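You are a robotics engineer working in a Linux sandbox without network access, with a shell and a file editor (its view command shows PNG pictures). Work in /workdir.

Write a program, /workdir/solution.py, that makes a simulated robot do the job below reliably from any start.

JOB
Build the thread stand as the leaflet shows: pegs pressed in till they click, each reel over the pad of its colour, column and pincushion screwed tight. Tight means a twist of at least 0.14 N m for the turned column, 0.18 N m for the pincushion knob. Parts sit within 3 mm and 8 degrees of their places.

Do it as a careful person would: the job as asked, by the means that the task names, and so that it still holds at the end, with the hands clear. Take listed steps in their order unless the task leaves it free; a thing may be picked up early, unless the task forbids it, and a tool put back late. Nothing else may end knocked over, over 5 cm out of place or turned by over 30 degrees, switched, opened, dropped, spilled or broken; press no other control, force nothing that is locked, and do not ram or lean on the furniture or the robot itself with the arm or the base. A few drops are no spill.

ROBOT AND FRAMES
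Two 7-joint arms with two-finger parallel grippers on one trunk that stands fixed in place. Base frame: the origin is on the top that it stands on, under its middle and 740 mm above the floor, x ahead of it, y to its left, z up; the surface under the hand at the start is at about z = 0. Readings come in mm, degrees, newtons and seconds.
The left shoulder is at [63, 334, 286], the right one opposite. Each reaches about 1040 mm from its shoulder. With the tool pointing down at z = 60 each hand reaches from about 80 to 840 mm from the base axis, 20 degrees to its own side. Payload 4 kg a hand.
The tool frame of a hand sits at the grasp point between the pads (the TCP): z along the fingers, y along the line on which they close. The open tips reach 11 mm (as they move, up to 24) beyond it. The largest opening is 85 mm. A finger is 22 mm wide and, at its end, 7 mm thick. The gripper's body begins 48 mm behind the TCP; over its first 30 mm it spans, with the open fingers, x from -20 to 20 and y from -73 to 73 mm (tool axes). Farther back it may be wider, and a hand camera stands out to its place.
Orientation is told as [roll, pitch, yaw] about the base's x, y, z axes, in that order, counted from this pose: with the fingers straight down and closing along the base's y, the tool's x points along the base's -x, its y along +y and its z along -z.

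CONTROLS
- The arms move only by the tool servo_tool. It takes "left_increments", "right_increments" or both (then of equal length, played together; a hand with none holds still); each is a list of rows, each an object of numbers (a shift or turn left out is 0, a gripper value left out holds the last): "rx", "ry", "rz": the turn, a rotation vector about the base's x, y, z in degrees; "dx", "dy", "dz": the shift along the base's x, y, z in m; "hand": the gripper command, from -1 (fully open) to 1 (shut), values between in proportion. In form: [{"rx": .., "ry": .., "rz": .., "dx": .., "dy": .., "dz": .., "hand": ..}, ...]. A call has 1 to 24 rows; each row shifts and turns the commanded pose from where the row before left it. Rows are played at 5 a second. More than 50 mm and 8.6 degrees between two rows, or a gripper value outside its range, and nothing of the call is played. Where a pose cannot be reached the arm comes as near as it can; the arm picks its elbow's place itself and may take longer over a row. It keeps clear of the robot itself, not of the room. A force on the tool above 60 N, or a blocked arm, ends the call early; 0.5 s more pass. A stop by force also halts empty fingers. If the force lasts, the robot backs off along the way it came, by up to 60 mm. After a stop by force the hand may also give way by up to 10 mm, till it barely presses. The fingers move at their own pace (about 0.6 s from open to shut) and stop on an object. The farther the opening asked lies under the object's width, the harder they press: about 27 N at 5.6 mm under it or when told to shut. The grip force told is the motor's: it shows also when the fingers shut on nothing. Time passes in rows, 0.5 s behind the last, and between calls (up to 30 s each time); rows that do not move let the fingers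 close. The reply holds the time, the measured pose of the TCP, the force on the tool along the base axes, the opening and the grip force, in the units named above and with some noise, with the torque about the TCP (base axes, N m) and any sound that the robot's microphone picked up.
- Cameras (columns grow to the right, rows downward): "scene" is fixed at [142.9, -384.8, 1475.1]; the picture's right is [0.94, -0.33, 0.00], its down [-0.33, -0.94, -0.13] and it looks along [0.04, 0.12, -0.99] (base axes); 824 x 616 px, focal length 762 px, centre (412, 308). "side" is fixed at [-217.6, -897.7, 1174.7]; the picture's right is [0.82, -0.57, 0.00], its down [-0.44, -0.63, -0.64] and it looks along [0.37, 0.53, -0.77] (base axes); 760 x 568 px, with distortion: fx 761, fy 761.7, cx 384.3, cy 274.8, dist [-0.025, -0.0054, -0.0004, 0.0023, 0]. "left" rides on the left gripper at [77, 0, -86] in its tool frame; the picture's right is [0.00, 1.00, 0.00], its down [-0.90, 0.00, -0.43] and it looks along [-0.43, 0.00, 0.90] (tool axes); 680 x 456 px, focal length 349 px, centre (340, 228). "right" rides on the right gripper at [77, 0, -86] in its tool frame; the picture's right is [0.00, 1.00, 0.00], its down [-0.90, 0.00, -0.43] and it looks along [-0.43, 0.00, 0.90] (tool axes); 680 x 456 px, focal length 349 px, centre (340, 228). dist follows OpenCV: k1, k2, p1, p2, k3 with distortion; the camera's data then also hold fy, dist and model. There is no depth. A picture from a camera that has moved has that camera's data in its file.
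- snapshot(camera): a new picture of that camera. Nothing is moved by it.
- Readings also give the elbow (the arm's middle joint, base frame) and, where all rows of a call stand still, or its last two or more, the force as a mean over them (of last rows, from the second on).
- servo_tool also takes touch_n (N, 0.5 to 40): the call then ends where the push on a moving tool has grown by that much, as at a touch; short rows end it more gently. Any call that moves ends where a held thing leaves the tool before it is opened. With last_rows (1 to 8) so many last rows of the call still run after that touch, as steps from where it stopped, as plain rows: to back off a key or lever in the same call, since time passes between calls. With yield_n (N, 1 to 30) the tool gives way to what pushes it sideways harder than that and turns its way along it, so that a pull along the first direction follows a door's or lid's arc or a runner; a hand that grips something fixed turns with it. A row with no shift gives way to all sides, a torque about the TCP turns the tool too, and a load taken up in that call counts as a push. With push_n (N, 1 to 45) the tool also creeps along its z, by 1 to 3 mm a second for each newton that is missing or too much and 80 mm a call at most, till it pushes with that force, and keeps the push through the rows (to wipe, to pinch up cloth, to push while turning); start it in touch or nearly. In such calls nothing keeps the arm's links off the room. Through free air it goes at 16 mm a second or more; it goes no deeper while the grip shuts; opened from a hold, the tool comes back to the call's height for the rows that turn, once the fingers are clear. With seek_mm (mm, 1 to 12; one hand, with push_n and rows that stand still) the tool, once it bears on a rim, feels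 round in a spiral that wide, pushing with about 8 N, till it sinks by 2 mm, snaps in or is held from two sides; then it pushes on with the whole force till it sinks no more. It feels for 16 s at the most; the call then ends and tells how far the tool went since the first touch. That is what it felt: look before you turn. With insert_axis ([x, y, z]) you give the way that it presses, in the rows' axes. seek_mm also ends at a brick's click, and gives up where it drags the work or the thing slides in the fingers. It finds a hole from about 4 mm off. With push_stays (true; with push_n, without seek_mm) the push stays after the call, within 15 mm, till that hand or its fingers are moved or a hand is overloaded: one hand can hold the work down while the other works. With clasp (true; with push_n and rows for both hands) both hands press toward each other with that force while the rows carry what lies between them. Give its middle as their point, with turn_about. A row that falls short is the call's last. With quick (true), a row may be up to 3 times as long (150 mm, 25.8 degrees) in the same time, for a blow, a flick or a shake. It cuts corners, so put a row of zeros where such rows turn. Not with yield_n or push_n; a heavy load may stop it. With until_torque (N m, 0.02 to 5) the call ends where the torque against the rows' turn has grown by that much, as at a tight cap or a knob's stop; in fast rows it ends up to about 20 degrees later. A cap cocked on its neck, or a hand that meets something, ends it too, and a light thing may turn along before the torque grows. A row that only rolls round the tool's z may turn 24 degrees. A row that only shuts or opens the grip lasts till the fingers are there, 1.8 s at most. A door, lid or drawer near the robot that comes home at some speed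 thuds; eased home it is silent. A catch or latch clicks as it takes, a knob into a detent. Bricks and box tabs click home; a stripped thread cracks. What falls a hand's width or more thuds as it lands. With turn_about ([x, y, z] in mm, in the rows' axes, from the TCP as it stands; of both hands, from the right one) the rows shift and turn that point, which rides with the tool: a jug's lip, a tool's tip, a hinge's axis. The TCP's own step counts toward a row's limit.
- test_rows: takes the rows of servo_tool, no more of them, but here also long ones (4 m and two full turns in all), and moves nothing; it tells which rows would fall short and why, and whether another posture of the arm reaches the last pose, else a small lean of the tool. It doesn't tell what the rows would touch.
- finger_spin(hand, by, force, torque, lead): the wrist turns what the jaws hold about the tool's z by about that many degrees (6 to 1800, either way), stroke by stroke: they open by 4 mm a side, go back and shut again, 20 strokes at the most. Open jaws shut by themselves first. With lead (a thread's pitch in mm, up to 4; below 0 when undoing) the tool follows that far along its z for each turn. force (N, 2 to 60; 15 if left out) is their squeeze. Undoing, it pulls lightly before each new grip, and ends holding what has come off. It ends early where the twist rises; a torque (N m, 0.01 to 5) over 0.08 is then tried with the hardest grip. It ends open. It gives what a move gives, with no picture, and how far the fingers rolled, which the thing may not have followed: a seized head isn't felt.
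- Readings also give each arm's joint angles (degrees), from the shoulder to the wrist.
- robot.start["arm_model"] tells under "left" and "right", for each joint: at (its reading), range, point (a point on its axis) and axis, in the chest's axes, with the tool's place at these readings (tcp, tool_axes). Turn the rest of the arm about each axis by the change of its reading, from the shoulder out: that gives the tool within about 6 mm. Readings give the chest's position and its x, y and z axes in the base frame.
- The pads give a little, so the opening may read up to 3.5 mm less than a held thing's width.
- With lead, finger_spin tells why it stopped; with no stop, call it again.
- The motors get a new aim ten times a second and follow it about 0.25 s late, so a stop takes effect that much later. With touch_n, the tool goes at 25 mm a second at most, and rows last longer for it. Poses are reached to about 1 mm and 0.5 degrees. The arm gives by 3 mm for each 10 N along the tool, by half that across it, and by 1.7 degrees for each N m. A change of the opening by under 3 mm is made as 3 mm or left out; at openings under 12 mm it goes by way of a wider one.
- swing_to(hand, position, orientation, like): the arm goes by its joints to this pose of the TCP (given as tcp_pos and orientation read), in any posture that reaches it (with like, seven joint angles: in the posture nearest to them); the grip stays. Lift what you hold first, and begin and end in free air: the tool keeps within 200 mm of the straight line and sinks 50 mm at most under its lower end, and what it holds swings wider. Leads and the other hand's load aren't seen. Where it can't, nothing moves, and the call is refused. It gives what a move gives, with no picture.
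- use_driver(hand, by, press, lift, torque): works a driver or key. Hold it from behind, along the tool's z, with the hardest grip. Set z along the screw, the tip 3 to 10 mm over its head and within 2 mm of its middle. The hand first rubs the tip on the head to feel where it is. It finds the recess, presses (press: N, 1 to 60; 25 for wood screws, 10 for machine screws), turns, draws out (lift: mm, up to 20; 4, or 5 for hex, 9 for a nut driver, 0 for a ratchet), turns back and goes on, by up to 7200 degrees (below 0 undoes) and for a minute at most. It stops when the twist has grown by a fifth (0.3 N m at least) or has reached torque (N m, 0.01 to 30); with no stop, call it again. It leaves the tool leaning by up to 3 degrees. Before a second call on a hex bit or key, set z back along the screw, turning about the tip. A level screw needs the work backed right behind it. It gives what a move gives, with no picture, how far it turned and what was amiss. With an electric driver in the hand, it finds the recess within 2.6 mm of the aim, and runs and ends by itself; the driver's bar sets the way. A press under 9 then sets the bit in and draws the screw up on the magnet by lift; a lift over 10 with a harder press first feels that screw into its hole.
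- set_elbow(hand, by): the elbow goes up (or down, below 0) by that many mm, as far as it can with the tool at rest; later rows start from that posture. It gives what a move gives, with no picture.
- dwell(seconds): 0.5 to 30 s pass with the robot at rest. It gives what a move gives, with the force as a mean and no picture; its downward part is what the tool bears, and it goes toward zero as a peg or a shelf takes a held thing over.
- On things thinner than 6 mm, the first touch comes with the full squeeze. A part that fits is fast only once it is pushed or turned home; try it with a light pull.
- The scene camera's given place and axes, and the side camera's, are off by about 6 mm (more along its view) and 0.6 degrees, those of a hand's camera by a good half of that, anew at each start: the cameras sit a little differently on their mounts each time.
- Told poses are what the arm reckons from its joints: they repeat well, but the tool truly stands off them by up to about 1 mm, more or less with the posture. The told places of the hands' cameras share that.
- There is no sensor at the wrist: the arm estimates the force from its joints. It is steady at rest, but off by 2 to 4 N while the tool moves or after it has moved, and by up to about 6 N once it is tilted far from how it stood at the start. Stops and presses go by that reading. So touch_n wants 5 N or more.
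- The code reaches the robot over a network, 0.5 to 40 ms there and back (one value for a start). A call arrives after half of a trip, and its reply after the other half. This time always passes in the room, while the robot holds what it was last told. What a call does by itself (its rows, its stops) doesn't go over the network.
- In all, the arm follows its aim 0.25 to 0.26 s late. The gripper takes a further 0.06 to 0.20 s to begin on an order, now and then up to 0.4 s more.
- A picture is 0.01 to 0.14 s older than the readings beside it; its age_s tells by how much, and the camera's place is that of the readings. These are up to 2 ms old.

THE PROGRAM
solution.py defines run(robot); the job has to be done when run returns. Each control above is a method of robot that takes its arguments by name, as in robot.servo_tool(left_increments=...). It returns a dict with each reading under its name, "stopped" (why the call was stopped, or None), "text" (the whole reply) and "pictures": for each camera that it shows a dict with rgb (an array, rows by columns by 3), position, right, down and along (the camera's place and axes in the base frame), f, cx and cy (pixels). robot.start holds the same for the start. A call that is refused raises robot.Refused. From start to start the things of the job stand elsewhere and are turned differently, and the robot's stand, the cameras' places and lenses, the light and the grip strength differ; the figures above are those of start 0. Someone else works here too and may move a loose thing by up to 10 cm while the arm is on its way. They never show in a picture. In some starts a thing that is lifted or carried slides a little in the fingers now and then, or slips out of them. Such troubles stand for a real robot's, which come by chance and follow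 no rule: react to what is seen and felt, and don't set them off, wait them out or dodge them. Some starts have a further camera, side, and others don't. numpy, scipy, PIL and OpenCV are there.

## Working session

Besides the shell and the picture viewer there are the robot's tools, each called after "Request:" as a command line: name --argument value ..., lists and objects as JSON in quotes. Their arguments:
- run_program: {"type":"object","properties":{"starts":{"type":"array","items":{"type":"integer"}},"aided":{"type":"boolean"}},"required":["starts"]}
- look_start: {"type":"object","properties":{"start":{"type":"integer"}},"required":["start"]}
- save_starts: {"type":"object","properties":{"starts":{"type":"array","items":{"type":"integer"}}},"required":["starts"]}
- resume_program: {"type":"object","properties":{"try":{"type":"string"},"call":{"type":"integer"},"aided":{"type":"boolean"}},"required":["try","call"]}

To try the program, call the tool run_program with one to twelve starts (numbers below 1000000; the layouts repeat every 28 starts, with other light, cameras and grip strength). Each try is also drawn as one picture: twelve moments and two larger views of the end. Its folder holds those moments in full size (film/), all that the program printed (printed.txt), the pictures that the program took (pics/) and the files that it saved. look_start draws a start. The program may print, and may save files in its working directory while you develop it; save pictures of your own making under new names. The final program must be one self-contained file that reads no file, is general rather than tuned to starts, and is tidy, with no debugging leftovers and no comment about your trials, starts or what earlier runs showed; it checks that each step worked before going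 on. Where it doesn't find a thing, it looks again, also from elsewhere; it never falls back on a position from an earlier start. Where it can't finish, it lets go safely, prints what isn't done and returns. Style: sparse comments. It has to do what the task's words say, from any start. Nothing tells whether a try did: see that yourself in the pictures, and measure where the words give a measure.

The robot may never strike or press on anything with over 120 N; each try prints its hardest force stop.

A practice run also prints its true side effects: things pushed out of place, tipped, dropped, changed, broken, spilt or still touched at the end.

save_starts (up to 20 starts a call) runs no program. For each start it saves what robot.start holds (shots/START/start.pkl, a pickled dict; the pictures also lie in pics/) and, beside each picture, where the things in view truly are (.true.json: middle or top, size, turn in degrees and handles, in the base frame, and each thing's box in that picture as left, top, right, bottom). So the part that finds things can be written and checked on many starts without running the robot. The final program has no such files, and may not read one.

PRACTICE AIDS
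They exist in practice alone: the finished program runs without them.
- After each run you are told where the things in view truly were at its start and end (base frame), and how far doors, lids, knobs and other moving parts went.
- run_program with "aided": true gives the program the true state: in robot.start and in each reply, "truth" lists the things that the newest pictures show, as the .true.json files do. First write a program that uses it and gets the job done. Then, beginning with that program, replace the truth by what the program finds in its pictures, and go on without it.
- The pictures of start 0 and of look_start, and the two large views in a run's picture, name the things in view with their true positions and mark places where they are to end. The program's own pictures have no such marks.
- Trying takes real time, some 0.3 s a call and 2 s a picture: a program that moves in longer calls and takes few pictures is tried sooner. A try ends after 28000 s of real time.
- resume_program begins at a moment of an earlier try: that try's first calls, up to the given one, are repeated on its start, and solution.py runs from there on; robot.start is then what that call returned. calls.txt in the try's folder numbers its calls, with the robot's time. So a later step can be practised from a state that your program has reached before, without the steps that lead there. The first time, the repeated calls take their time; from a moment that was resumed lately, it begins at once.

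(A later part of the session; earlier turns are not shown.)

Request:
run_program --starts '[296,298,304,297,300,301,302,303,305,306,307,308]'

```text
start 296: the program ran to its end; ended at 951 s after 461 calls; force stops 0; side effects: none; picture: runs/039_start296/film.png
truly, at the start (base frame, mm): thread stand foot middle [254.0, 206.0, 18.0], turned -85.0 degrees; red cotton reel middle [236.0, 616.0, 15.0], turned 3.0 degrees; yellow cotton reel middle [115.0, 532.0, 23.0], turned 170.0 degrees; green cotton reel middle [237.0, 447.0, 31.0], turned 6.0 degrees; blue cotton reel middle [162.0, 370.0, 31.0], turned 103.0 degrees; white cotton reel middle [109.0, 441.0, 23.0], turned -103.0 degrees; pin dish middle [249.0, -210.0, 16.0], turned 96.0 degrees; wooden peg middle [175.0, 20.0, 42.0], turned -90.0 degrees; wooden peg middle [175.0, -30.0, 42.0], turned -90.0 degrees; wooden peg middle [175.0, -80.0, 42.0], turned -90.0 degrees; wooden peg middle [175.0, -130.0, 42.0], turned -90.0 degrees; wooden peg middle [175.0, -180.0, 42.0], turned -90.0 degrees; turned column middle [250.0, 20.0, 63.0], turned -90.0 degrees; pincushion knob middle [340.0, -97.0, 33.0], turned 50.0 degrees; thread stand board middle [280.0, -80.0, 12.0], turned -90.0 degrees; thread stand leaflet middle [543.0, 309.0, 133.0], turned -94.0 degrees
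truly, at the end (base frame, mm): thread stand foot middle [254.0, 206.0, 18.0], turned -85.0 degrees; red cotton reel middle [199.0, 201.0, 56.0], turned -15.0 degrees; yellow cotton reel middle [241.0, 153.0, 56.0], turned 103.0 degrees; green cotton reel middle [301.0, 178.0, 56.0], turned -40.0 degrees; blue cotton reel middle [294.0, 243.0, 56.0], turned 112.0 degrees; white cotton reel middle [232.0, 256.0, 56.0], turned 143.0 degrees; pin dish middle [253.0, 207.0, 115.0], turned 128.0 degrees; wooden peg middle [199.0, 201.0, 56.0], turned -105.0 degrees; wooden peg middle [242.0, 152.0, 56.0], turned -81.0 degrees; wooden peg middle [301.0, 178.0, 56.0], turned -83.0 degrees; wooden peg middle [295.0, 243.0, 56.0], turned -90.0 degrees; wooden peg middle [232.0, 257.0, 56.0], turned -127.0 degrees; turned column middle [254.0, 206.0, 77.0], turned -74.0 degrees; pincushion knob middle [254.0, 206.0, 148.0], turned 76.0 degrees; reel board middle [280.0, 450.0, 9.0], turned -90.0 degrees; thread stand board middle [280.0, -80.0, 12.0], turned -90.0 degrees
Setback: the right arm stopped in row 7 (right hand): the held thing left the tool.
Setback: the right arm stopped in row 4 (right hand): the arm was blocked (arm near the robot's body).
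Setback: it found no way there; nothing moved.
The thread stand is built.
sim 951 s, real 1409 s

start 298: the program ran to its end; ended at 880 s after 389 calls; force stops 0; side effects: none; picture: runs/039_start298/film.png
truly, at the start (base frame, mm): thread stand foot middle [223.0, -23.0, 18.0], turned -72.0 degrees; red cotton reel middle [324.0, 148.0, 31.0], turned 176.0 degrees; yellow cotton reel middle [218.0, 276.0, 31.0], turned 18.0 degrees; green cotton reel middle [234.0, 436.0, 15.0], turned -7.0 degrees; blue cotton reel middle [78.0, 239.0, 23.0], turned -67.0 degrees; white cotton reel middle [130.0, 391.0, 26.0], turned 91.0 degrees; pin dish middle [259.0, -314.0, 16.0], turned 89.0 degrees; wooden peg middle [175.0, -180.0, 42.0], turned -90.0 degrees; wooden peg middle [175.0, -230.0, 42.0], turned -90.0 degrees; wooden peg middle [175.0, -280.0, 42.0], turned -90.0 degrees; wooden peg middle [175.0, -330.0, 42.0], turned -90.0 degrees; wooden peg middle [175.0, -380.0, 42.0], turned -90.0 degrees; turned column middle [250.0, -180.0, 63.0], turned -90.0 degrees; pincushion knob middle [364.0, -179.0, 33.0], turned -164.0 degrees; thread stand leaflet middle [546.0, 69.0, 133.0], turned -88.0 degrees; thread stand board middle [280.0, -280.0, 12.0], turned -90.0 degrees
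truly, at the end (base frame, mm): thread stand foot middle [223.0, -24.0, 18.0], turned -71.0 degrees; red cotton reel middle [170.0, -41.0, 56.0], turned 148.0 degrees; yellow cotton reel middle [223.0, -78.0, 56.0], turned 26.0 degrees; green cotton reel middle [275.0, -40.0, 56.0], turned 150.0 degrees; blue cotton reel middle [254.0, 21.0, 56.0], turned -71.0 degrees; white cotton reel middle [189.0, 20.0, 56.0], turned 5.0 degrees; pin dish middle [223.0, -24.0, 115.0], turned 148.0 degrees; wooden peg middle [170.0, -41.0, 56.0], turned -115.0 degrees; wooden peg middle [223.0, -79.0, 56.0], turned -93.0 degrees; wooden peg middle [275.0, -40.0, 56.0], turned -166.0 degrees; wooden peg middle [255.0, 21.0, 56.0], turned -162.0 degrees; wooden peg middle [190.0, 21.0, 56.0], turned 155.0 degrees; turned column middle [223.0, -24.0, 77.0], turned -82.0 degrees; pincushion knob middle [223.0, -24.0, 148.0], turned -138.0 degrees; thread stand board middle [280.0, -279.0, 12.0], turned -90.0 degrees; reel board middle [280.0, 250.0, 9.0], turned -90.0 degrees
Setback: the fingers met something on the way to the dish.
The thread stand is built.
sim 880 s, real 1318 s

start 304: the program ran to its end; ended at 884 s after 418 calls; force stops 0; side effects: none; picture: runs/039_start304/film.png
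truly, at the start (base frame, mm): thread stand foot middle [236.0, 235.0, 18.0], turned 109.0 degrees; red cotton reel middle [255.0, 594.0, 31.0], turned 88.0 degrees; yellow cotton reel middle [113.0, 506.0, 31.0], turned -71.0 degrees; green cotton reel middle [191.0, 515.0, 31.0], turned 131.0 degrees; blue cotton reel middle [28.0, 440.0, 23.0], turned 83.0 degrees; white cotton reel middle [50.0, 599.0, 23.0], turned 96.0 degrees; pin dish middle [215.0, -108.0, 16.0], turned -90.0 degrees; wooden peg middle [125.0, 70.0, 42.0], turned -90.0 degrees; wooden peg middle [125.0, 20.0, 42.0], turned -90.0 degrees; wooden peg middle [125.0, -30.0, 42.0], turned -90.0 degrees; wooden peg middle [125.0, -80.0, 42.0], turned -90.0 degrees; wooden peg middle [125.0, -130.0, 42.0], turned -90.0 degrees; turned column middle [200.0, 70.0, 63.0], turned -90.0 degrees; pincushion knob middle [308.0, -121.0, 33.0], turned 76.0 degrees; thread stand board middle [230.0, -30.0, 12.0], turned -90.0 degrees; thread stand leaflet middle [478.0, 320.0, 133.0], turned -88.0 degrees
truly, at the end (base frame, mm): thread stand foot middle [236.0, 236.0, 18.0], turned 109.0 degrees; red cotton reel middle [288.0, 253.0, 56.0], turned 44.0 degrees; yellow cotton reel middle [235.0, 290.0, 56.0], turned -151.0 degrees; green cotton reel middle [184.0, 253.0, 56.0], turned 42.0 degrees; blue cotton reel middle [204.0, 190.0, 56.0], turned 6.0 degrees; white cotton reel middle [269.0, 192.0, 56.0], turned -23.0 degrees; pin dish middle [236.0, 236.0, 115.0], turned -83.0 degrees; wooden peg middle [288.0, 253.0, 56.0], turned -80.0 degrees; wooden peg middle [236.0, 291.0, 56.0], turned -40.0 degrees; wooden peg middle [184.0, 252.0, 56.0], turned -33.0 degrees; wooden peg middle [204.0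, 191.0, 56.0], turned -93.0 degrees; wooden peg middle [269.0, 192.0, 56.0], turned -91.0 degrees; turned column middle [236.0, 236.0, 77.0], turned -89.0 degrees; pincushion knob middle [236.0, 236.0, 148.0], turned 110.0 degrees; reel board middle [225.0, 516.0, 9.0], turned -91.0 degrees; thread stand leaflet middle [478.0, 320.0, 133.0], turned -88.0 degrees
Setback: the left arm stopped in row 10 (left hand): the held thing left the tool.
Setback: the left arm stopped in row 23 (left hand): the held thing left the tool.
The thread stand is built.
sim 884 s, real 1316 s

start 297: the program ran to its end; ended at 847 s after 383 calls; force stops 0; side effects: none; picture: runs/039_start297/film.png
truly, at the start (base frame, mm): thread stand foot middle [285.0, -68.0, 18.0], turned 46.0 degrees; red cotton reel middle [401.0, 110.0, 31.0], turned -81.0 degrees; yellow cotton reel middle [222.0, 373.0, 15.0], turned 178.0 degrees; green cotton reel middle [293.0, 361.0, 23.0], turned -176.0 degrees; blue cotton reel middle [150.0, 143.0, 23.0], turned 163.0 degrees; white cotton reel middle [265.0, 267.0, 31.0], turned -122.0 degrees; pin dish middle [314.0, -479.0, 14.0], turned -89.0 degrees; wooden peg middle [225.0, -230.0, 42.0], turned -90.0 degrees; wooden peg middle [225.0, -280.0, 42.0], turned -90.0 degrees; wooden peg middle [225.0, -330.0, 42.0], turned -90.0 degrees; wooden peg middle [225.0, -380.0, 42.0], turned -90.0 degrees; wooden peg middle [225.0, -430.0, 42.0], turned -90.0 degrees; turned column middle [300.0, -230.0, 63.0], turned -90.0 degrees; pincushion knob middle [371.0, -283.0, 33.0], turned 178.0 degrees; thread stand leaflet middle [586.0, 17.0, 133.0], turned -87.0 degrees; reel board middle [330.0, 200.0, 9.0], turned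 -90.0 degrees
truly, at the end (base frame, mm): thread stand foot middle [285.0, -67.0, 18.0], turned 46.0 degrees; red cotton reel middle [325.0, -105.0, 56.0], turned -80.0 degrees; yellow cotton reel middle [334.0, -42.0, 56.0], turned 135.0 degrees; green cotton reel middle [275.0, -13.0, 56.0], turned 150.0 degrees; blue cotton reel middle [231.0, -60.0, 56.0], turned 160.0 degrees; white cotton reel middle [261.0, -117.0, 56.0], turned -77.0 degrees; pin dish middle [285.0, -68.0, 115.0], turned -37.0 degrees; wooden peg middle [325.0, -105.0, 56.0], turned -102.0 degrees; wooden peg middle [334.0, -41.0, 56.0], turned -77.0 degrees; wooden peg middle [276.0, -13.0, 56.0], turned -49.0 degrees; wooden peg middle [231.0, -60.0, 56.0], turned -41.0 degrees; wooden peg middle [261.0, -117.0, 56.0], turned -37.0 degrees; turned column middle [285.0, -67.0, 77.0], turned -85.0 degrees; pincushion knob middle [285.0, -67.0, 148.0], turned -141.0 degrees; thread stand board middle [330.0, -329.0, 12.0], turned -90.0 degrees; reel board middle [330.0, 200.0, 9.0], turned -90.0 degrees
The thread stand is built.
sim 847 s, real 1342 s

start 300: the program ran to its end; ended at 786 s after 355 calls; force stops 0; side effects: none; picture: runs/039_start300/film.png
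truly, at the start (base frame, mm): thread stand foot middle [350.0, -159.0, 18.0], turned -170.0 degrees; red cotton reel middle [329.0, 170.0, 31.0], turned 8.0 degrees; yellow cotton reel middle [272.0, 195.0, 31.0], turned -69.0 degrees; green cotton reel middle [410.0, 9.0, 31.0], turned -106.0 degrees; blue cotton reel middle [118.0, -8.0, 23.0], turned 44.0 degrees; white cotton reel middle [157.0, 113.0, 23.0], turned 22.0 degrees; pin dish middle [322.0, -559.0, 16.0], turned -119.0 degrees; wooden peg middle [225.0, -330.0, 42.0], turned -90.0 degrees; wooden peg middle [225.0, -380.0, 42.0], turned -90.0 degrees; wooden peg middle [225.0, -430.0, 42.0], turned -90.0 degrees; wooden peg middle [225.0, -480.0, 42.0], turned -90.0 degrees; wooden peg middle [225.0, -530.0, 42.0], turned -90.0 degrees; turned column middle [300.0, -330.0, 63.0], turned -90.0 degrees; pincushion knob middle [410.0, -306.0, 33.0], turned -153.0 degrees; thread stand board middle [330.0, -430.0, 12.0], turned -90.0 degrees; thread stand leaflet middle [594.0, -272.0, 133.0], turned -90.0 degrees
truly, at the end (base frame, mm): thread stand foot middle [350.0, -159.0, 18.0], turned -170.0 degrees; red cotton reel middle [339.0, -105.0, 56.0], turned -1.0 degrees; yellow cotton reel middle [295.0, -152.0, 56.0], turned -27.0 degrees; green cotton reel middle [325.0, -208.0, 56.0], turned -105.0 degrees; blue cotton reel middle [389.0, -198.0, 56.0], turned 85.0 degrees; white cotton reel middle [398.0, -134.0, 56.0], turned -19.0 degrees; pin dish middle [349.0, -159.0, 115.0], turned -65.0 degrees; wooden peg middle [340.0, -105.0, 56.0], turned -93.0 degrees; wooden peg middle [295.0, -152.0, 56.0], turned -77.0 degrees; wooden peg middle [325.0, -209.0, 56.0], turned -45.0 degrees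; wooden peg middle [389.0, -197.0, 56.0], turned -29.0 degrees; wooden peg middle [398.0, -133.0, 56.0], turned -27.0 degrees; turned column middle [350.0, -159.0, 77.0], turned -72.0 degrees; pincushion knob middle [350.0, -159.0, 148.0], turned -115.0 degrees; thread stand board middle [329.0, -430.0, 12.0], turned -90.0 degrees; reel board middle [330.0, 100.0, 9.0], turned -90.0 degrees
The thread stand is built.
sim 786 s, real 1283 s

start 301: the program ran to its end; ended at 897 s after 419 calls; force stops 0; side effects: none; picture: runs/039_start301/film.png
truly, at the start (base frame, mm): thread stand foot middle [321.0, -186.0, 18.0], turned -85.0 degrees; red cotton reel middle [393.0, -12.0, 31.0], turned 111.0 degrees; yellow cotton reel middle [142.0, 180.0, 23.0], turned 114.0 degrees; green cotton reel middle [365.0, 277.0, 15.0], turned 179.0 degrees; blue cotton reel middle [163.0, 24.0, 23.0], turned -103.0 degrees; white cotton reel middle [153.0, 121.0, 15.0], turned 89.0 degrees; pin dish middle [308.0, -570.0, 15.0], turned 83.0 degrees; wooden peg middle [225.0, -330.0, 42.0], turned -90.0 degrees; wooden peg middle [225.0, -380.0, 42.0], turned -90.0 degrees; wooden peg middle [225.0, -430.0, 42.0], turned -90.0 degrees; wooden peg middle [225.0, -480.0, 42.0], turned -90.0 degrees; wooden peg middle [225.0, -530.0, 42.0], turned -90.0 degrees; turned column middle [300.0, -330.0, 63.0], turned -90.0 degrees; pincushion knob middle [365.0, -456.0, 33.0], turned -161.0 degrees; thread stand board middle [330.0, -430.0, 12.0], turned -90.0 degrees; thread stand leaflet middle [600.0, -110.0, 133.0], turned -91.0 degrees
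truly, at the end (base frame, mm): thread stand foot middle [320.0, -182.0, 18.0], turned -84.0 degrees; red cotton reel middle [265.0, -189.0, 56.0], turned 88.0 degrees; yellow cotton reel middle [309.0, -236.0, 56.0], turned 62.0 degrees; green cotton reel middle [368.0, -209.0, 56.0], turned -45.0 degrees; blue cotton reel middle [360.0, -146.0, 56.0], turned -148.0 degrees; white cotton reel middle [297.0, -133.0, 56.0], turned -44.0 degrees; pin dish middle [319.0, -182.0, 115.0], turned 145.0 degrees; wooden peg middle [265.0, -188.0, 56.0], turned -109.0 degrees; wooden peg middle [309.0, -236.0, 56.0], turned -75.0 degrees; wooden peg middle [367.0, -209.0, 56.0], turned -65.0 degrees; wooden peg middle [360.0, -145.0, 56.0], turned -12.0 degrees; wooden peg middle [297.0, -132.0, 56.0], turned -24.0 degrees; turned column middle [320.0, -182.0, 77.0], turned -82.0 degrees; pincushion knob middle [320.0, -182.0, 148.0], turned -101.0 degrees; thread stand board middle [330.0, -428.0, 12.0], turned -90.0 degrees; reel board middle [330.0, 100.0, 9.0], turned -90.0 degrees
Setback: there is no way to bring the green reel to the stand.
The thread stand is built.
sim 897 s, real 1387 s

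start 302: the program ran to its end; ended at 817 s after 365 calls; force stops 0; side effects: none; picture: runs/039_start302/film.png
truly, at the start (base frame, mm): thread stand foot middle [290.0, -161.0, 18.0], turned 156.0 degrees; red cotton reel middle [378.0, 143.0, 31.0], turned 58.0 degrees; yellow cotton reel middle [149.0, 110.0, 23.0], turned 70.0 degrees; green cotton reel middle [293.0, 193.0, 31.0], turned -97.0 degrees; blue cotton reel middle [169.0, 34.0, 15.0], turned 87.0 degrees; white cotton reel middle [201.0, 176.0, 31.0], turned 25.0 degrees; pin dish middle [299.0, -585.0, 14.0], turned 84.0 degrees; wooden peg middle [225.0, -330.0, 42.0], turned -90.0 degrees; wooden peg middle [225.0, -380.0, 42.0], turned -90.0 degrees; wooden peg middle [225.0, -430.0, 42.0], turned -90.0 degrees; wooden peg middle [225.0, -480.0, 42.0], turned -90.0 degrees; wooden peg middle [225.0, -530.0, 42.0], turned -90.0 degrees; turned column middle [300.0, -330.0, 63.0], turned -90.0 degrees; pincushion knob middle [397.0, -383.0, 33.0], turned 65.0 degrees; thread stand leaflet middle [604.0, -82.0, 133.0], turned -96.0 degrees; thread stand board middle [330.0, -430.0, 12.0], turned -90.0 degrees
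truly, at the end (base frame, mm): thread stand foot middle [290.0, -161.0, 18.0], turned 156.0 degrees; red cotton reel middle [313.0, -111.0, 56.0], turned 65.0 degrees; yellow cotton reel middle [249.0, -125.0, 56.0], turned 45.0 degrees; green cotton reel middle [243.0, -189.0, 56.0], turned -89.0 degrees; blue cotton reel middle [301.0, -215.0, 56.0], turned -150.0 degrees; white cotton reel middle [345.0, -167.0, 56.0], turned -27.0 degrees; pin dish middle [290.0, -161.0, 115.0], turned 166.0 degrees; wooden peg middle [312.0, -111.0, 56.0], turned -89.0 degrees; wooden peg middle [249.0, -125.0, 56.0], turned -87.0 degrees; wooden peg middle [243.0, -189.0, 56.0], turned -43.0 degrees; wooden peg middle [302.0, -215.0, 56.0], turned -13.0 degrees; wooden peg middle [345.0, -167.0, 56.0], turned -27.0 degrees; turned column middle [290.0, -161.0, 77.0], turned -73.0 degrees; pincushion knob middle [290.0, -161.0, 148.0], turned 104.0 degrees; thread stand board middle [330.0, -429.0, 12.0], turned -90.0 degrees; reel board middle [330.0, 100.0, 9.0], turned -90.0 degrees
The thread stand is built.
sim 817 s, real 1274 s

start 303: the program ran to its end; ended at 753 s after 334 calls; force stops 0; side effects: none; picture: runs/039_start303/film.png
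truly, at the start (base frame, mm): thread stand foot middle [226.0, 189.0, 18.0], turned -94.0 degrees; red cotton reel middle [298.0, 389.0, 31.0], turned -77.0 degrees; yellow cotton reel middle [159.0, 529.0, 31.0], turned -145.0 degrees; green cotton reel middle [290.0, 559.0, 31.0], turned 66.0 degrees; blue cotton reel middle [107.0, 431.0, 23.0], turned -69.0 degrees; white cotton reel middle [193.0, 475.0, 31.0], turned 13.0 degrees; pin dish middle [264.0, -238.0, 13.0], turned -39.0 degrees; wooden peg middle [175.0, 20.0, 42.0], turned -90.0 degrees; wooden peg middle [175.0, -30.0, 42.0], turned -90.0 degrees; wooden peg middle [175.0, -80.0, 42.0], turned -90.0 degrees; wooden peg middle [175.0, -130.0, 42.0], turned -90.0 degrees; wooden peg middle [175.0, -180.0, 42.0], turned -90.0 degrees; turned column middle [250.0, 20.0, 63.0], turned -90.0 degrees; pincushion knob middle [281.0, -111.0, 33.0], turned 107.0 degrees; thread stand leaflet middle [547.0, 99.0, 133.0], turned -91.0 degrees; reel board middle [280.0, 450.0, 9.0], turned -90.0 degrees
truly, at the end (base frame, mm): thread stand foot middle [226.0, 189.0, 18.0], turned -94.0 degrees; red cotton reel middle [172.0, 193.0, 56.0], turned -77.0 degrees; yellow cotton reel middle [206.0, 139.0, 56.0], turned 107.0 degrees; green cotton reel middle [268.0, 155.0, 56.0], turned -6.0 degrees; blue cotton reel middle [272.0, 218.0, 56.0], turned -120.0 degrees; white cotton reel middle [213.0, 243.0, 56.0], turned -29.0 degrees; pin dish middle [226.0, 189.0, 115.0], turned 7.0 degrees; wooden peg middle [171.0, 193.0, 56.0], turned -67.0 degrees; wooden peg middle [206.0, 138.0, 56.0], turned -86.0 degrees; wooden peg middle [268.0, 154.0, 56.0], turned -156.0 degrees; wooden peg middle [273.0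, 219.0, 56.0], turned -68.0 degrees; wooden peg middle [213.0, 243.0, 56.0], turned -75.0 degrees; turned column middle [226.0, 189.0, 77.0], turned -87.0 degrees; pincushion knob middle [226.0, 189.0, 148.0], turned 138.0 degrees; reel board middle [280.0, 450.0, 9.0], turned -90.0 degrees; thread stand board middle [280.0, -80.0, 12.0], turned -90.0 degrees
The thread stand is built.
sim 753 s, real 1189 s

start 305: the program ran to its end; ended at 821 s after 383 calls; force stops 0; side effects: none; picture: runs/039_start305/film.png
truly, at the start (base frame, mm): thread stand foot middle [291.0, -71.0, 18.0], turned -71.0 degrees; red cotton reel middle [387.0, 289.0, 31.0], turned -46.0 degrees; yellow cotton reel middle [156.0, 322.0, 23.0], turned 29.0 degrees; green cotton reel middle [397.0, 141.0, 31.0], turned -79.0 degrees; blue cotton reel middle [147.0, 121.0, 23.0], turned -95.0 degrees; white cotton reel middle [212.0, 243.0, 31.0], turned 69.0 degrees; pin dish middle [321.0, -453.0, 16.0], turned 71.0 degrees; wooden peg middle [225.0, -230.0, 42.0], turned -90.0 degrees; wooden peg middle [225.0, -280.0, 42.0], turned -90.0 degrees; wooden peg middle [225.0, -330.0, 42.0], turned -90.0 degrees; wooden peg middle [225.0, -380.0, 42.0], turned -90.0 degrees; wooden peg middle [225.0, -430.0, 42.0], turned -90.0 degrees; turned column middle [300.0, -230.0, 63.0], turned -90.0 degrees; pincushion knob middle [409.0, -219.0, 33.0], turned 117.0 degrees; thread stand leaflet middle [587.0, -61.0, 133.0], turned -87.0 degrees; thread stand board middle [330.0, -330.0, 12.0], turned -90.0 degrees
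truly, at the end (base frame, mm): thread stand foot middle [291.0, -71.0, 18.0], turned -71.0 degrees; red cotton reel middle [239.0, -89.0, 56.0], turned -17.0 degrees; yellow cotton reel middle [292.0, -126.0, 56.0], turned 48.0 degrees; green cotton reel middle [344.0, -86.0, 56.0], turned -83.0 degrees; blue cotton reel middle [322.0, -25.0, 56.0], turned -110.0 degrees; white cotton reel middle [257.0, -28.0, 56.0], turned 68.0 degrees; pin dish middle [291.0, -71.0, 115.0], turned 121.0 degrees; wooden peg middle [239.0, -89.0, 56.0], turned -103.0 degrees; wooden peg middle [292.0, -126.0, 56.0], turned -76.0 degrees; wooden peg middle [343.0, -87.0, 56.0], turned -78.0 degrees; wooden peg middle [322.0, -26.0, 56.0], turned -25.0 degrees; wooden peg middle [257.0, -27.0, 56.0], turned -33.0 degrees; turned column middle [291.0, -71.0, 77.0], turned -84.0 degrees; pincushion knob middle [291.0, -71.0, 148.0], turned 139.0 degrees; thread stand board middle [330.0, -329.0, 12.0], turned -90.0 degrees; reel board middle [330.0, 200.0, 9.0], turned -90.0 degrees
The thread stand is built.
sim 821 s, real 1278 s

start 306: the program ran to its end; ended at 816 s after 395 calls; force stops 0; side effects: none; picture: runs/039_start306/film.png
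truly, at the start (base frame, mm): thread stand foot middle [309.0, -152.0, 18.0], turned -84.0 degrees; red cotton reel middle [351.0, 145.0, 31.0], turned -179.0 degrees; yellow cotton reel middle [167.0, 115.0, 23.0], turned -117.0 degrees; green cotton reel middle [398.0, -4.0, 31.0], turned 173.0 degrees; blue cotton reel middle [132.0, -10.0, 23.0], turned 169.0 degrees; white cotton reel middle [203.0, 198.0, 31.0], turned -165.0 degrees; pin dish middle [315.0, -508.0, 16.0], turned -90.0 degrees; wooden peg middle [225.0, -330.0, 42.0], turned -90.0 degrees; wooden peg middle [225.0, -380.0, 42.0], turned -90.0 degrees; wooden peg middle [225.0, -430.0, 42.0], turned -90.0 degrees; wooden peg middle [225.0, -480.0, 42.0], turned -90.0 degrees; wooden peg middle [225.0, -530.0, 42.0], turned -90.0 degrees; turned column middle [300.0, -330.0, 63.0], turned -90.0 degrees; pincushion knob middle [329.0, -398.0, 33.0], turned -5.0 degrees; thread stand leaflet middle [589.0, -68.0, 133.0], turned -88.0 degrees; reel board middle [330.0, 100.0, 9.0], turned -90.0 degrees
truly, at the end (base frame, mm): thread stand foot middle [309.0, -152.0, 18.0], turned -85.0 degrees; red cotton reel middle [255.0, -157.0, 56.0], turned -151.0 degrees; yellow cotton reel middle [298.0, -205.0, 56.0], turned 163.0 degrees; green cotton reel middle [357.0, -180.0, 56.0], turned 174.0 degrees; blue cotton reel middle [350.0, -116.0, 56.0], turned -156.0 degrees; white cotton reel middle [288.0, -101.0, 56.0], turned 169.0 degrees; pin dish middle [309.0, -153.0, 115.0], turned -42.0 degrees; wooden peg middle [255.0, -157.0, 56.0], turned -106.0 degrees; wooden peg middle [298.0, -206.0, 56.0], turned -76.0 degrees; wooden peg middle [357.0, -180.0, 56.0], turned -49.0 degrees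; wooden peg middle [351.0, -115.0, 56.0], turned -13.0 degrees; wooden peg middle [288.0, -101.0, 56.0], turned -26.0 degrees; turned column middle [309.0, -152.0, 77.0], turned -67.0 degrees; pincushion knob middle [309.0, -152.0, 148.0], turned 35.0 degrees; thread stand board middle [330.0, -430.0, 12.0], turned -90.0 degrees; reel board middle [330.0, 100.0, 9.0], turned -90.0 degrees
The thread stand is built.
sim 816 s, real 1258 s

start 307: the program ran to its end; ended at 908 s after 423 calls; force stops 0; side effects: none; picture: runs/039_start307/film.png
truly, at the start (base frame, mm): thread stand foot middle [303.0, -74.0, 18.0], turned -96.0 degrees; red cotton reel middle [300.0, 215.0, 31.0], turned -33.0 degrees; yellow cotton reel middle [181.0, 311.0, 27.0], turned 67.0 degrees; green cotton reel middle [289.0, 369.0, 15.0], turned 174.0 degrees; blue cotton reel middle [124.0, 158.0, 23.0], turned -123.0 degrees; white cotton reel middle [235.0, 200.0, 31.0], turned -90.0 degrees; pin dish middle [310.0, -397.0, 16.0], turned 134.0 degrees; wooden peg middle [225.0, -230.0, 42.0], turned -90.0 degrees; wooden peg middle [225.0, -280.0, 42.0], turned -90.0 degrees; wooden peg middle [225.0, -330.0, 42.0], turned -90.0 degrees; wooden peg middle [225.0, -380.0, 42.0], turned -90.0 degrees; wooden peg middle [225.0, -430.0, 42.0], turned -90.0 degrees; turned column middle [300.0, -230.0, 63.0], turned -90.0 degrees; pincushion knob middle [403.0, -277.0, 33.0], turned -170.0 degrees; thread stand leaflet middle [600.0, -107.0, 133.0], turned -89.0 degrees; thread stand board middle [330.0, -330.0, 12.0], turned -90.0 degrees
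truly, at the end (base frame, mm): thread stand foot middle [303.0, -74.0, 18.0], turned -97.0 degrees; red cotton reel middle [249.0, -67.0, 56.0], turned -20.0 degrees; yellow cotton reel middle [281.0, -124.0, 56.0], turned 80.0 degrees; green cotton reel middle [343.0, -111.0, 56.0], turned -76.0 degrees; blue cotton reel middle [351.0, -47.0, 56.0], turned -166.0 degrees; white cotton reel middle [292.0, -20.0, 56.0], turned -128.0 degrees; pin dish middle [303.0, -74.0, 115.0], turned -175.0 degrees; wooden peg middle [249.0, -67.0, 56.0], turned -101.0 degrees; wooden peg middle [280.0, -124.0, 56.0], turned -74.0 degrees; wooden peg middle [344.0, -111.0, 56.0], turned -76.0 degrees; wooden peg middle [351.0, -47.0, 56.0], turned -23.0 degrees; wooden peg middle [292.0, -20.0, 56.0], turned -25.0 degrees; turned column middle [303.0, -74.0, 77.0], turned -85.0 degrees; pincushion knob middle [303.0, -74.0, 148.0], turned -127.0 degrees; thread stand board middle [331.0, -329.0, 12.0], turned -90.0 degrees; reel board middle [330.0, 200.0, 9.0], turned -90.0 degrees
The thread stand is built.
sim 908 s, real 1373 s

start 308: the program ran to its end; ended at 1120 s after 558 calls; force stops 0; side effects: none; picture: runs/039_start308/film.png
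truly, at the start (base frame, mm): thread stand foot middle [358.0, -145.0, 18.0], turned 97.0 degrees; red cotton reel middle [381.0, 148.0, 31.0], turned 84.0 degrees; yellow cotton reel middle [152.0, 214.0, 23.0], turned -110.0 degrees; green cotton reel middle [324.0, 262.0, 23.0], turned -54.0 degrees; blue cotton reel middle [222.0, 33.0, 31.0], turned 61.0 degrees; white cotton reel middle [159.0, 126.0, 23.0], turned 177.0 degrees; pin dish middle [324.0, -586.0, 14.0], turned -34.0 degrees; wooden peg middle [225.0, -330.0, 42.0], turned -90.0 degrees; wooden peg middle [225.0, -380.0, 42.0], turned -90.0 degrees; wooden peg middle [225.0, -430.0, 42.0], turned -90.0 degrees; wooden peg middle [225.0, -480.0, 42.0], turned -90.0 degrees; wooden peg middle [225.0, -530.0, 42.0], turned -90.0 degrees; turned column middle [300.0, -330.0, 63.0], turned -90.0 degrees; pincushion knob middle [380.0, -346.0, 33.0], turned -164.0 degrees; thread stand board middle [330.0, -430.0, 12.0], turned -90.0 degrees; thread stand leaflet middle [612.0, -169.0, 133.0], turned -88.0 degrees
truly, at the end (base frame, mm): thread stand foot middle [358.0, -145.0, 18.0], turned 97.0 degrees; red cotton reel middle [412.0, -138.0, 56.0], turned 116.0 degrees; yellow cotton reel middle [368.0, -91.0, 56.0], turned -125.0 degrees; green cotton reel middle [310.0, -119.0, 56.0], turned -116.0 degrees; blue cotton reel middle [318.0, -183.0, 56.0], turned 70.0 degrees; white cotton reel middle [381.0, -195.0, 56.0], turned -168.0 degrees; pin dish middle [358.0, -145.0, 115.0], turned 38.0 degrees; wooden peg middle [412.0, -139.0, 56.0], turned -103.0 degrees; wooden peg middle [368.0, -91.0, 56.0], turned -79.0 degrees; wooden peg middle [310.0, -119.0, 56.0], turned -38.0 degrees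; wooden peg middle [318.0, -183.0, 56.0], turned -167.0 degrees; wooden peg middle [381.0, -195.0, 56.0], turned -24.0 degrees; turned column middle [358.0, -145.0, 77.0], turned -69.0 degrees; pincushion knob middle [358.0, -145.0, 148.0], turned -112.0 degrees; thread stand board middle [333.0, -435.0, 12.0], turned -89.0 degrees; reel board middle [330.0, 100.0, 9.0], turned -90.0 degrees
Setback: the right arm stopped in row 9 (right hand): the held thing left the tool.
Setback: the right arm stopped in row 11 (right hand): the held thing left the tool.
Setback: the right arm stopped in row 9 (right hand): the held thing left the tool.
Setback: the right arm stopped in row 4 (right hand): the held thing left the tool.
The thread stand is built.
sim 1120 s, real 1557 s
```

```bash
cd /workdir; cat dev/show.sh; for s in 296 298 301; do echo "=== $s"; grep -n -B9 -A7 "TROUBLE" runs/039_start$s/log.txt | cut -c1-250; done
```

```text
show () 
{ 
    grep -v "   pic" $1/log.txt | awk -F'[][]' -v a=$2 -v b=$3 '$2>=a && $2<=b' | sed "s/<run_path>.//; s/stopped in row/row/; s/'in build', 'in g', //; s/'in g', //g; s/  */ /g" | cut -c1-${4:-210}
}
=== 296
28-[91]   trim right [3.6 1.2 1.3 0.1 0.2 0. ] [0.93, 0.93]
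29-[91]   parts 13 peg[174, -131, 42]/0 peg[173, -31, 42]/1 peg[174, -81, 42]/1 peg[172, 20, 42]/1 peg[175, -182, 42]/0 gre[237, 446, 32]/1 whi[110, 441, 24]/0 blu[163, 370, 32]/0 yel[114, 531, 24]/0 red[235, 615, 16]/90 col[248, 20, 62]/0 kno[339, -
30-[91] STEP peg in the red pad call 47
31-[104]    #48 set_elbow r {'by': 200} [256.6 216.  155. ] F [-1.1  1.1 -0.6] Tz 0.14 w 85.1   
32-[108]  grasp right spin 45.0 lean 0 False 54 q [ 72.  20.   1. 114.  -2.  46. -10.]
33-[108]    pic 17 right
34-[108]   refit peg [174.   17.9  42.3] t2.0 S0.93 moved [ 1.7 -1.6  0.8] 2
35-[113]    #52 servo_tool r {'touch_n': 7.0} [174.5  18.7  74. ] F [-1.   0.8 -0.6] Tz 0.25 w 21.3   
36-[117]    #55 servo_tool r {} [195.6 171.9 148.8] F [-1.3  1.9 -1. ] Tz -0.07 w 0.0 stopped in row 7 (right hand): the held thing left the tool; the commanded   
37:[117] TROUBLE <run_path>.Stopped: the right arm stopped in row 7 (right hand): the held thing left the tool ['in build', 'in g', 'in install', 'in mount', 'in g', 'in carry', 'in go', 'in travel']
38-[119] SURVEY call 57
39-[123]    pic 18 right
40-[125]    pic 19 right
41-[127]    pic 20 right
42-[128]    pic 21 right
43-[132]    pic 22 left
44-[135]    #69 swing_to l {} [204.7  44.9 264.9] F [ 0.4  0.4 -0.4] Tz 0.07 w 85.1   
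--
124-[317]    #194 servo_tool r {'touch_n': 5.0} [165.6 142.8  25.5] F [-1.8  0.6  1.4] Tz 0.29 w 26.0   
125-[326]  carried [198.6 199.5  22. ] spin 0.0 w 7.6 q [ 100.   59.  -10.   84.   66.   81. -145.]
126-[326]    pic 40 right
127-[326]   held peg [199.3 198.6  92.9] t1.1 base [-29.8   0.9  42.6] was [-31.    0.   43.4] tilt 61.1 S0.70 8
128-[326]   foot foot [253.9 204.6  17.5] t0.0 turn -174.4 [0.93]
129-[328]    #200 servo_tool r {'touch_n': 7.0} [176.7 200.   81.7] F [-0.3 -0.3 -1.1] Tz 0.47 w 7.6   
130-[332]    #204 servo_tool r {'touch_n': 7.0} [176.3 200.   69.8] F [-1.3 -0.8  0.5] Tz 0.48 w 7.6 stopped in row 5 (right hand): the force on the tool changed by as much as   
131-[334]    #205 servo_tool r {} [176.4 201.   68.3] F [-1.9 -2.4 12.1] Tz 0.41 w 7.6  ['heard: snap'] 
132-[336]    #207 servo_tool r {} [176.6 200.9 106.7] F [-1.1 -2.3 -1.3] Tz 0.63 w 20.7 stopped in row 4 (right hand): the arm was blocked (arm near the robot's bo  
133:[336] TROUBLE <run_path>.Stopped: the right arm stopped in row 4 (right hand): the arm was blocked (arm near the robot's body) ['in build', 'in g', 'in install', 'in click', 'in withdraw', 'in travel']
134-[339] STEP peg in the red pad call 209
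135:[339] TROUBLE Refused: it found no way there; nothing moved ['in build', 'in g', 'in install', 'in view_stand', 'in go', 'in straighten', 'in swing', 'in _c', 'in call', 'in call', 'in _answer']
136-[340] STEP peg in the red pad call 210
137-[344] STEP red reel call 211
138-[359]    #213 swing_to r {} [ 339.6 -340.8  270. ] F [-1.4 -0.7 -1.6] Tz 0.08 w 13.7   
139-[363]  grasp left spin 0.0 lean 75 False 39 q [-60.  33.   9. 110. -14.  52. -15.]
140-[363]    pic 41 left
141-[363]   refit red reel [236.4 615.   14.5] t90.0 S0.95 moved [ 1.4 -0.5 -1. ] 2
142-[367]    #217 servo_tool l {'touch_n': 7.0} [235.3 633.8  26.3] F [-1.6 -0.3 -0.8] Tz 0.32 w 39.5   
=== 298
191-[592]    pic 49 left
192-[592]   foot foot [222.9 -23.6  17.5] t0.0 turn -161.6 [0.85]
193-[592]   height 23.0 column [222.7 -24.1  77.5] t0.0 [0.82, 0.89, 0.63, 0.55]
194-[592] STEP dish call 277
195-[593]    #278 set_elbow l {'by': 200} [222.4 -23.7 176.1] F [ 2.3 -0.8  0.7] Tz -0.33 w 37.6   
196-[596]  grasp left spin 150.0 lean 0 False 12 q [70. 62. -7. 42.  6. 76. -3.]
197-[596]    pic 50 left
198-[596]   refit dish [ 259.4 -313.3   14.7] t0.1 S0.85 moved [-0.2  2.7 -1.3] 12
199-[601]    #282 servo_tool l {'touch_n': 7.0} [ 259.8 -313.5   39.6] F [1.1 0.5 3.3] Tz -0.16 w 37.6 stopped in row 2 (left hand): the force on the tool changed by as much as w  
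200:[601] TROUBLE <run_path>.Trouble: the fingers met something on the way to the dish ['in build', 'in g', 'in install', 'in fetch', 'in pick_up', 'in take']
201-[603] SURVEY call 283
202-[608]    pic 51 left
203-[609]    pic 52 left
204-[611]    pic 53 left
205-[612]    pic 54 left
206-[615]    pic 55 right
207-[618]    #295 swing_to r {} [230.  -90.7 309.8] F [-0.3  1.1  0.6] Tz -0.07 w 84.8   
=== 301
132-[336]    #207 servo_tool r {'touch_n': 7.0} [364.5 263.2  26.1] F [-1.1  0.5  0. ] Tz 0.06 w 45.2   
133-[341]  carried [ 368.2 -213.3   32. ] spin None w 30.9 q [  64.   47.   14.   87.  -54.   32. -104.]
134-[341]  put_down [370. 300.   0.] [0. 0. 1.]
135-[348]    #214 set_elbow r {'by': 200} [358.2 279.7  91.4] F [-1.9  1.  -1.7] Tz -0.20 w 30.9   
136-[351]    #216 set_elbow r {'by': 200} [364.4 287.3  91.9] F [-1.5  1.1 -2. ] Tz -0.01 w 30.9   
137-[353]  carried [370. 300.   0.] spin 105.0 w 30.9 q [ 35.  60. -13.  89. -91.  42. 144.]
138-[353]    pic 36 right
139-[353]   held green reel [370.  302.1  69.6] t0.6 base [-24.    0.4  28.7] was [-26.9  -0.   27.9] tilt 60.3 S0.92 8
140-[356]    #220 servo_tool r {'touch_n': 5.0} [373.1 287.6  35.6] F [-0.9  1.4 -1.2] Tz 0.10 w 30.9 stopped in row 8 (right hand): the force on the tool changed by as much as   
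141:[359] TROUBLE <run_path>.Trouble: there is no way to bring the green reel to the stand ['in build', 'in g', 'in install', 'in mount']
142-[364] STEP blue reel call 224
143-[368]  grasp right spin 135.0 lean 0 False 32 q [ 79.  25.   8. 118.  -7.  38.  24.]
144-[368]    pic 37 right
145-[368]   refit blue reel [162.9  24.7  22.2] t0.3 S0.91 moved [-0.3 -0.1 -1.6] 12
146-[373]    #228 servo_tool r {'touch_n': 7.0} [163.6  24.1  42.2] F [ 0.3 -0.4  1.7] Tz -0.08 w 44.9   
147-[380]  carried [ 362.1 -148.9   32. ] spin 45.0 w 30.9 q [ 53.  18.  28. 118. -12.  47.  27.]
148-[380]    pic 38 right
```

```bash
cd /workdir; source dev/show.sh; grep -E "foot foot|STEP|TROUBLE|foot found" runs/039_start301/log.txt | cut -c1-110 | awk '{printf "%s | ", $0; if (NR%2==0) print ""}' | head -40; echo; echo; grep -E "STEP|TROUBLE|parts|put_down" runs/039_start308/log.txt | cut -c1-200
```

```text
[42]   foot found True foot [ 323.  -187.2   17.5] t0.0 [0.67, 0.67] | [80] STEP peg in the red pad call 43 | 
[115]   foot foot [ 319.8 -185.6   17.5] t0.0 turn -174.6 [0.91] | [124]   foot foot [ 320.  -185.8   17.5] t0.0 turn -174.6 [0.94] | 
[136] STEP peg in the yellow pad call 72 | [148]   foot foot [ 319.8 -186.2   17.5] t0.0 turn -174.6 [0.97] | 
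[155]   foot foot [ 319.8 -186.    17.5] t0.0 turn -174.6 [0.97] | [168] STEP peg in the green pad call 100 | 
[188]   foot foot [ 320.3 -185.2   17.5] t0.0 turn -174.6 [0.9] | [199] STEP peg in the blue pad call 119 | 
[216]   foot foot [ 320.7 -185.3   17.5] t0.0 turn -174.5 [0.92] | [227] STEP peg in the white pad call 138 | 
[243]   foot foot [ 320.8 -185.2   17.5] t0.0 turn -174.6 [0.9] | [254] STEP red reel call 157 | 
[275]   foot foot [ 319.8 -185.9   17.5] t0.0 turn -174.6 [0.93] | [287]   foot foot [ 320.  -185.9   17.5] t0.0 turn -174.6 [0.92] | 
[287] STEP yellow reel call 179 | [316]   foot foot [ 320.8 -185.3   17.5] t0.0 turn -174.6 [0.92] | 
[327]   foot foot [ 320.8 -185.3   17.5] t0.0 turn -174.6 [0.89] | [327] STEP green reel call 203 | 
[359] TROUBLE <run_path>.Trouble: there is no way to bring the green reel to the stand ['in build', 'in g', 'i | [364] STEP blue reel call 224 | 
[380]   foot foot [ 320.8 -185.2   17.5] t0.0 turn -174.6 [0.92] | [391]   foot foot [ 321.  -184.9   17.5] t0.0 turn -174.5 [0.91] | 
[391] STEP white reel call 243 | [412]   foot foot [ 320.9 -186.7   17.5] t0.0 turn -174.6 [0.84] | 
[421]   foot foot [ 321.1 -186.9   17.5] t0.0 turn -174.5 [0.79] | [421] STEP green reel call 261 | 
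[450]   foot foot [ 319.2 -186.    17.5] t0.0 turn -174.5 [0.94] | [457]   foot foot [ 319.6 -186.2   17.5] t0.0 turn -174.5 [0.93] | 
[467]   foot foot [ 319.5 -186.1   17.5] t0.0 turn -174.5 [0.89] | [467] STEP column call 291 | 
[480]   foot foot [ 319.7 -186.1   17.5] t0.0 turn -174.5 [0.92] | [487]   foot foot [ 319.8 -186.1   17.5] t0.0 turn -174.5 [0.92] | 
[493]   foot foot [ 319.7 -186.2   17.5] t0.0 turn -174.5 [0.9] | [522]   foot foot [ 318.6 -182.3   17.5] t0.0 turn -173.5 [0.91] | 
[644]   foot foot [ 319.1 -181.8   17.5] t0.0 turn -173.5 [0.89] | [644] STEP dish call 333 | 
[668]   foot foot [ 319.8 -181.4   17.5] t0.0 turn -173.3 [0.87] | [678]   foot foot [ 319.6 -181.3   17.5] t0.0 turn -173.4 [0.85] | 
[678] STEP knob call 355 | [692]   foot foot [ 319.8 -181.3   17.5] t0.0 turn -173.4 [0.87] | 
[700]   foot foot [ 319.7 -181.2   17.5] t0.0 turn -173.4 [0.86] | [891]   foot foot [ 319.7 -181.1   17.5] t0.0 turn -173.6 [0.9] | 


[78]   parts 13 dis[323, -586, 13]/7?0.94 peg[224, -530, 42]/0 peg[225, -379, 42]/1 peg[225, -429, 42]/1 peg[224, -479, 42]/0 peg[225, -329, 42]/1 red[382, 148, 31]/0 blu[223, 33, 32]/1 gre[324, 261, 
[78] STEP peg in the red pad call 42
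[139] STEP peg in the yellow pad call 74
[166] STEP peg in the green pad call 94
[199] STEP peg in the blue pad call 116
[214] TROUBLE <run_path>.Stopped: the right arm stopped in row 9 (right hand): the held thing left the tool ['in build', 'in g', 'in install', 'in mount', 'in g', 'in carry', 'in go', 'in travel']
[244]   parts 10 peg[322, -376, 12]/90 dis[323, -586, 13]/7?0.94 red[382, 148, 31]/1 blu[223, 32, 32]/0 gre[324, 261, 23]/1 whi[159, 124, 22]/0 yel[152, 213, 22]/1 col[300, -330, 62]/0 kno[379, -346, 
[244] STEP peg in the white pad call 151
[281] STEP peg in the blue pad call 167
[301]  put_down [ 161. -625.    7.] [ 1. -0.  0.]
[304] TROUBLE <run_path>.Stopped: the right arm stopped in row 11 (right hand): the held thing left the tool ['in build', 'in g', 'in install', 'in fetch', 'in g', 'in put_down', 'in g', 'in carry', '
[335]   parts 9 peg[272, -473, 12]/90 red[382, 148, 31]/1 blu[223, 32, 32]/1 gre[324, 261, 23]/1 whi[159, 124, 22]/0 yel[152, 213, 22]/1 col[302, -335, 62]/0 kno[416, -407, 33]/1 dis[325, -589, 15]/1 
[335] STEP peg in the blue pad call 204
[364]  put_down [ 161. -625.    7.] [ 1. -0.  0.]
[366] TROUBLE <run_path>.Stopped: the right arm stopped in row 9 (right hand): the held thing left the tool ['in build', 'in g', 'in install', 'in fetch', 'in g', 'in put_down', 'in g', 'in carry', 'i
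[398]   parts 9 peg[217, -751, 4]/90 dis[325, -589, 13]/7?0.88 red[382, 148, 31]/1 blu[222, 33, 31]/1 gre[324, 261, 24]/0 whi[159, 125, 23]/0 yel[152, 213, 22]/1 col[301, -335, 62]/0 kno[415, -407, 33
[398] STEP peg in the blue pad call 240
[427]  put_down [ 196. -724.    7.] [0.7 0.7 0. ]
[493] STEP red reel call 289
[522] STEP yellow reel call 309
[549] STEP green reel call 327
[581] STEP blue reel call 346
[607] STEP white reel call 364
[631] TROUBLE <run_path>.Stopped: the right arm stopped in row 4 (right hand): the held thing left the tool ['in build', 'in g', 'in install', 'in mount', 'in g', 'in carry', 'in go', 'in travel']
[656]   parts 4 dis[325, -589, 13]/7?0.89 whi[112, 44, 16]/90 col[302, -335, 62]/0 kno[415, -407, 33]/1 ground -805.0 475.0 495.0 12
[656] STEP white reel call 400
[705] STEP column call 430
[862] STEP dish call 463
[889] STEP knob call 482
```

```bash
cd /workdir; source dev/show.sh; show runs/039_start301 467 530; echo; show runs/039_start308 281 306; show runs/039_start308 335 368
```

```text
[467] foot foot [ 319.5 -186.1 17.5] t0.0 turn -174.5 [0.89]
[467] height 32.8 green reel [ 367.1 -214. 55.8] t0.0 [0.51, 0.42, 0.29, 0.27, 0.24, 0.38, 0.39, 0.44, 0.4, 0.28, 0.24, 0.23]
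[467] STEP column call 291
[470] grasp left spin 0.0 lean 10 False 72 q [70. 54. -2. 48. 3. 69. -7.]
[470] refit column [ 299.6 -327.9 62.7] t2.3 S0.86 moved [-0.3 0.6 0.2] 2
[475] #295 servo_tool l {'touch_n': 7.0} [ 298.8 -326.7 91.5] F [-2.8 -0.6 1.5] Tz 0.34 w 38.1 
[480] carried [ 319.5 -186.1 27. ] spin 300.0 w 24.8 q [62. 38. -3. 85. 4. 47. -6.]
[480] held column [ 318. -185.2 114.1] t0.3 base [-13.4 0.8 82.9] was [-12.5 0. 82.7] tilt 10.3 S0.74 8
[480] foot foot [ 319.7 -186.1 17.5] t0.0 turn -174.5 [0.92]
[483] #301 servo_tool l {'touch_n': 7.0} [ 319.7 -183.8 122.2] F [-0.9 -1.7 1.4] Tz 0.16 w 24.8 
[486] #305 servo_tool l {'touch_n': 7.0} [ 319.8 -185.2 118.6] F [-2.7 -2.3 3.7] Tz 0.12 w 24.8 row 4 (left hand): the force on the tool changed by as much as w 
[487] held column [ 319.2 -187.4 114.2] t0.8 base [-14.2 1.4 82.9] was [-13.4 0.9 83.2] tilt 11.2 S0.79 1
[487] foot foot [ 319.8 -186.1 17.5] t0.0 turn -174.5 [0.92]
[490] #309 servo_tool l {'touch_n': 7.0} [ 319.4 -183. 121.7] F [-3.1 0.3 2. ] Tz 0.15 w 24.8 
[492] #311 servo_tool l {'touch_n': 7.0} [ 319.8 -183.9 118.2] F [-3.7 -1.5 3.1] Tz 0.12 w 24.8 row 4 (left hand): the force on the tool changed by as much as w 
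[493] held column [ 319.6 -186.4 114.6] t0.9 base [-15.3 1.5 82.7] was [-14.2 1.4 82.7] tilt 12.4 S0.81 1
[493] foot foot [ 319.7 -186.2 17.5] t0.0 turn -174.5 [0.9]
[495] #315 servo_tool l {'touch_n': 7.0} [ 319.4 -182.4 121.7] F [-2.6 -1.1 3.4] Tz 0.13 w 24.8 
[499] #319 servo_tool l {'touch_n': 7.0} [ 319. -183.3 117.7] F [-4.6 -1.9 1.9] Tz 0.09 w 24.8 row 4 (left hand): the force on the tool changed by as much as w 
[516] #320 servo_tool l {'push_n': 10.0, 'seek_mm': 5.0, 'insert_axis': [0, 0, -1]} [ 317.7 -178.5 109.7] F [-3.4 -1.4 12.4] Tz 0.06 w 24.8 
[520] regrip
[522] foot foot [ 318.6 -182.3 17.5] t0.0 turn -173.5 [0.91]
[522] height 25.0 column [ 318.3 -182.1 79.5] t0.0 [0.86, 0.85, 0.86, 0.71]
[526] #327 servo_tool l {'touch_n': 7.0} [ 318.3 -182.3 107.7] F [-1.1 -1. 4. ] Tz 0.00 w 37.7 

[281] STEP peg in the blue pad call 167
[292] grasp right spin 0.0 lean 60 False 34 q [-35. 23. 13. 139. -52. 44. -24.]
[292] refit peg [ 321.2 -375.7 11.1] t89.9 S0.99 moved [-0.6 0.3 -0.5] 2
[296] #174 servo_tool r {'touch_n': 7.0} [ 318.8 -380.8 34.7] F [-0.2 -2.3 1.6] Tz 0.12 w 34.3 
[298] #175 servo_tool r {'touch_n': 5.0} [ 318.8 -381.4 33.4] F [ 0.2 -3.6 3.7] Tz 0.19 w 34.3 
[301] put_down [ 161. -625. 7.] [ 1. -0. 0.]
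[304] #178 servo_tool r {} [ 256. -505. 106.8] F [-0.1 -0.6 -2.4] Tz 0.19 w 0.0 row 11 (right hand): the held thing left the tool; the commanded ['heard: thud'] 
[304] TROUBLE Stopped: the right arm row 11 (right hand): the held thing left the tool ['in install', 'in fetch', 'in put_down', 'in carry', 'in go', 'in travel']
[306] SURVEY call 180
[335] foot found True foot [ 357.8 -145.5 17.5] t0.0 [0.92, 0.91]
[335] parts 9 peg[272, -473, 12]/90 red[382, 148, 31]/1 blu[223, 32, 32]/1 gre[324, 261, 23]/1 whi[159, 124, 22]/0 yel[152, 213, 22]/1 col[302, -335, 62]/0 kno[416, -407, 33]/1 dis[325, -589, 15]/1 ground -805.
[335] STEP peg in the blue pad call 204
[354] grasp right spin 0.0 lean 60 True 61 q [-39. 35. 18. 111. -21. 67. -4.]
[354] refit peg [ 271.4 -473.6 11.5] t90.1 S0.97 moved [-0.7 -0.4 -0.4] 2
[359] #209 servo_tool r {'touch_n': 7.0} [ 280.1 -505.5 35.5] F [-0.3 -1.8 -0.2] Tz 0.08 w 15.6 
[361] #210 servo_tool r {'touch_n': 5.0} [ 280.1 -505.4 34.3] F [-1.2 -2.3 -0.2] Tz -0.07 w 15.6 row 6 (right hand): the force on the tool changed by as much as 
[364] put_down [ 161. -625. 7.] [ 1. -0. 0.]
[366] #214 servo_tool r {} [ 240.1 -580.3 110.1] F [-0.1 0.3 0.2] Tz 0.01 w 0.0 row 9 (right hand): the held thing left the tool; the commanded 
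[366] TROUBLE Stopped: the right arm row 9 (right hand): the held thing left the tool ['in install', 'in fetch', 'in put_down', 'in carry', 'in go', 'in travel']
```

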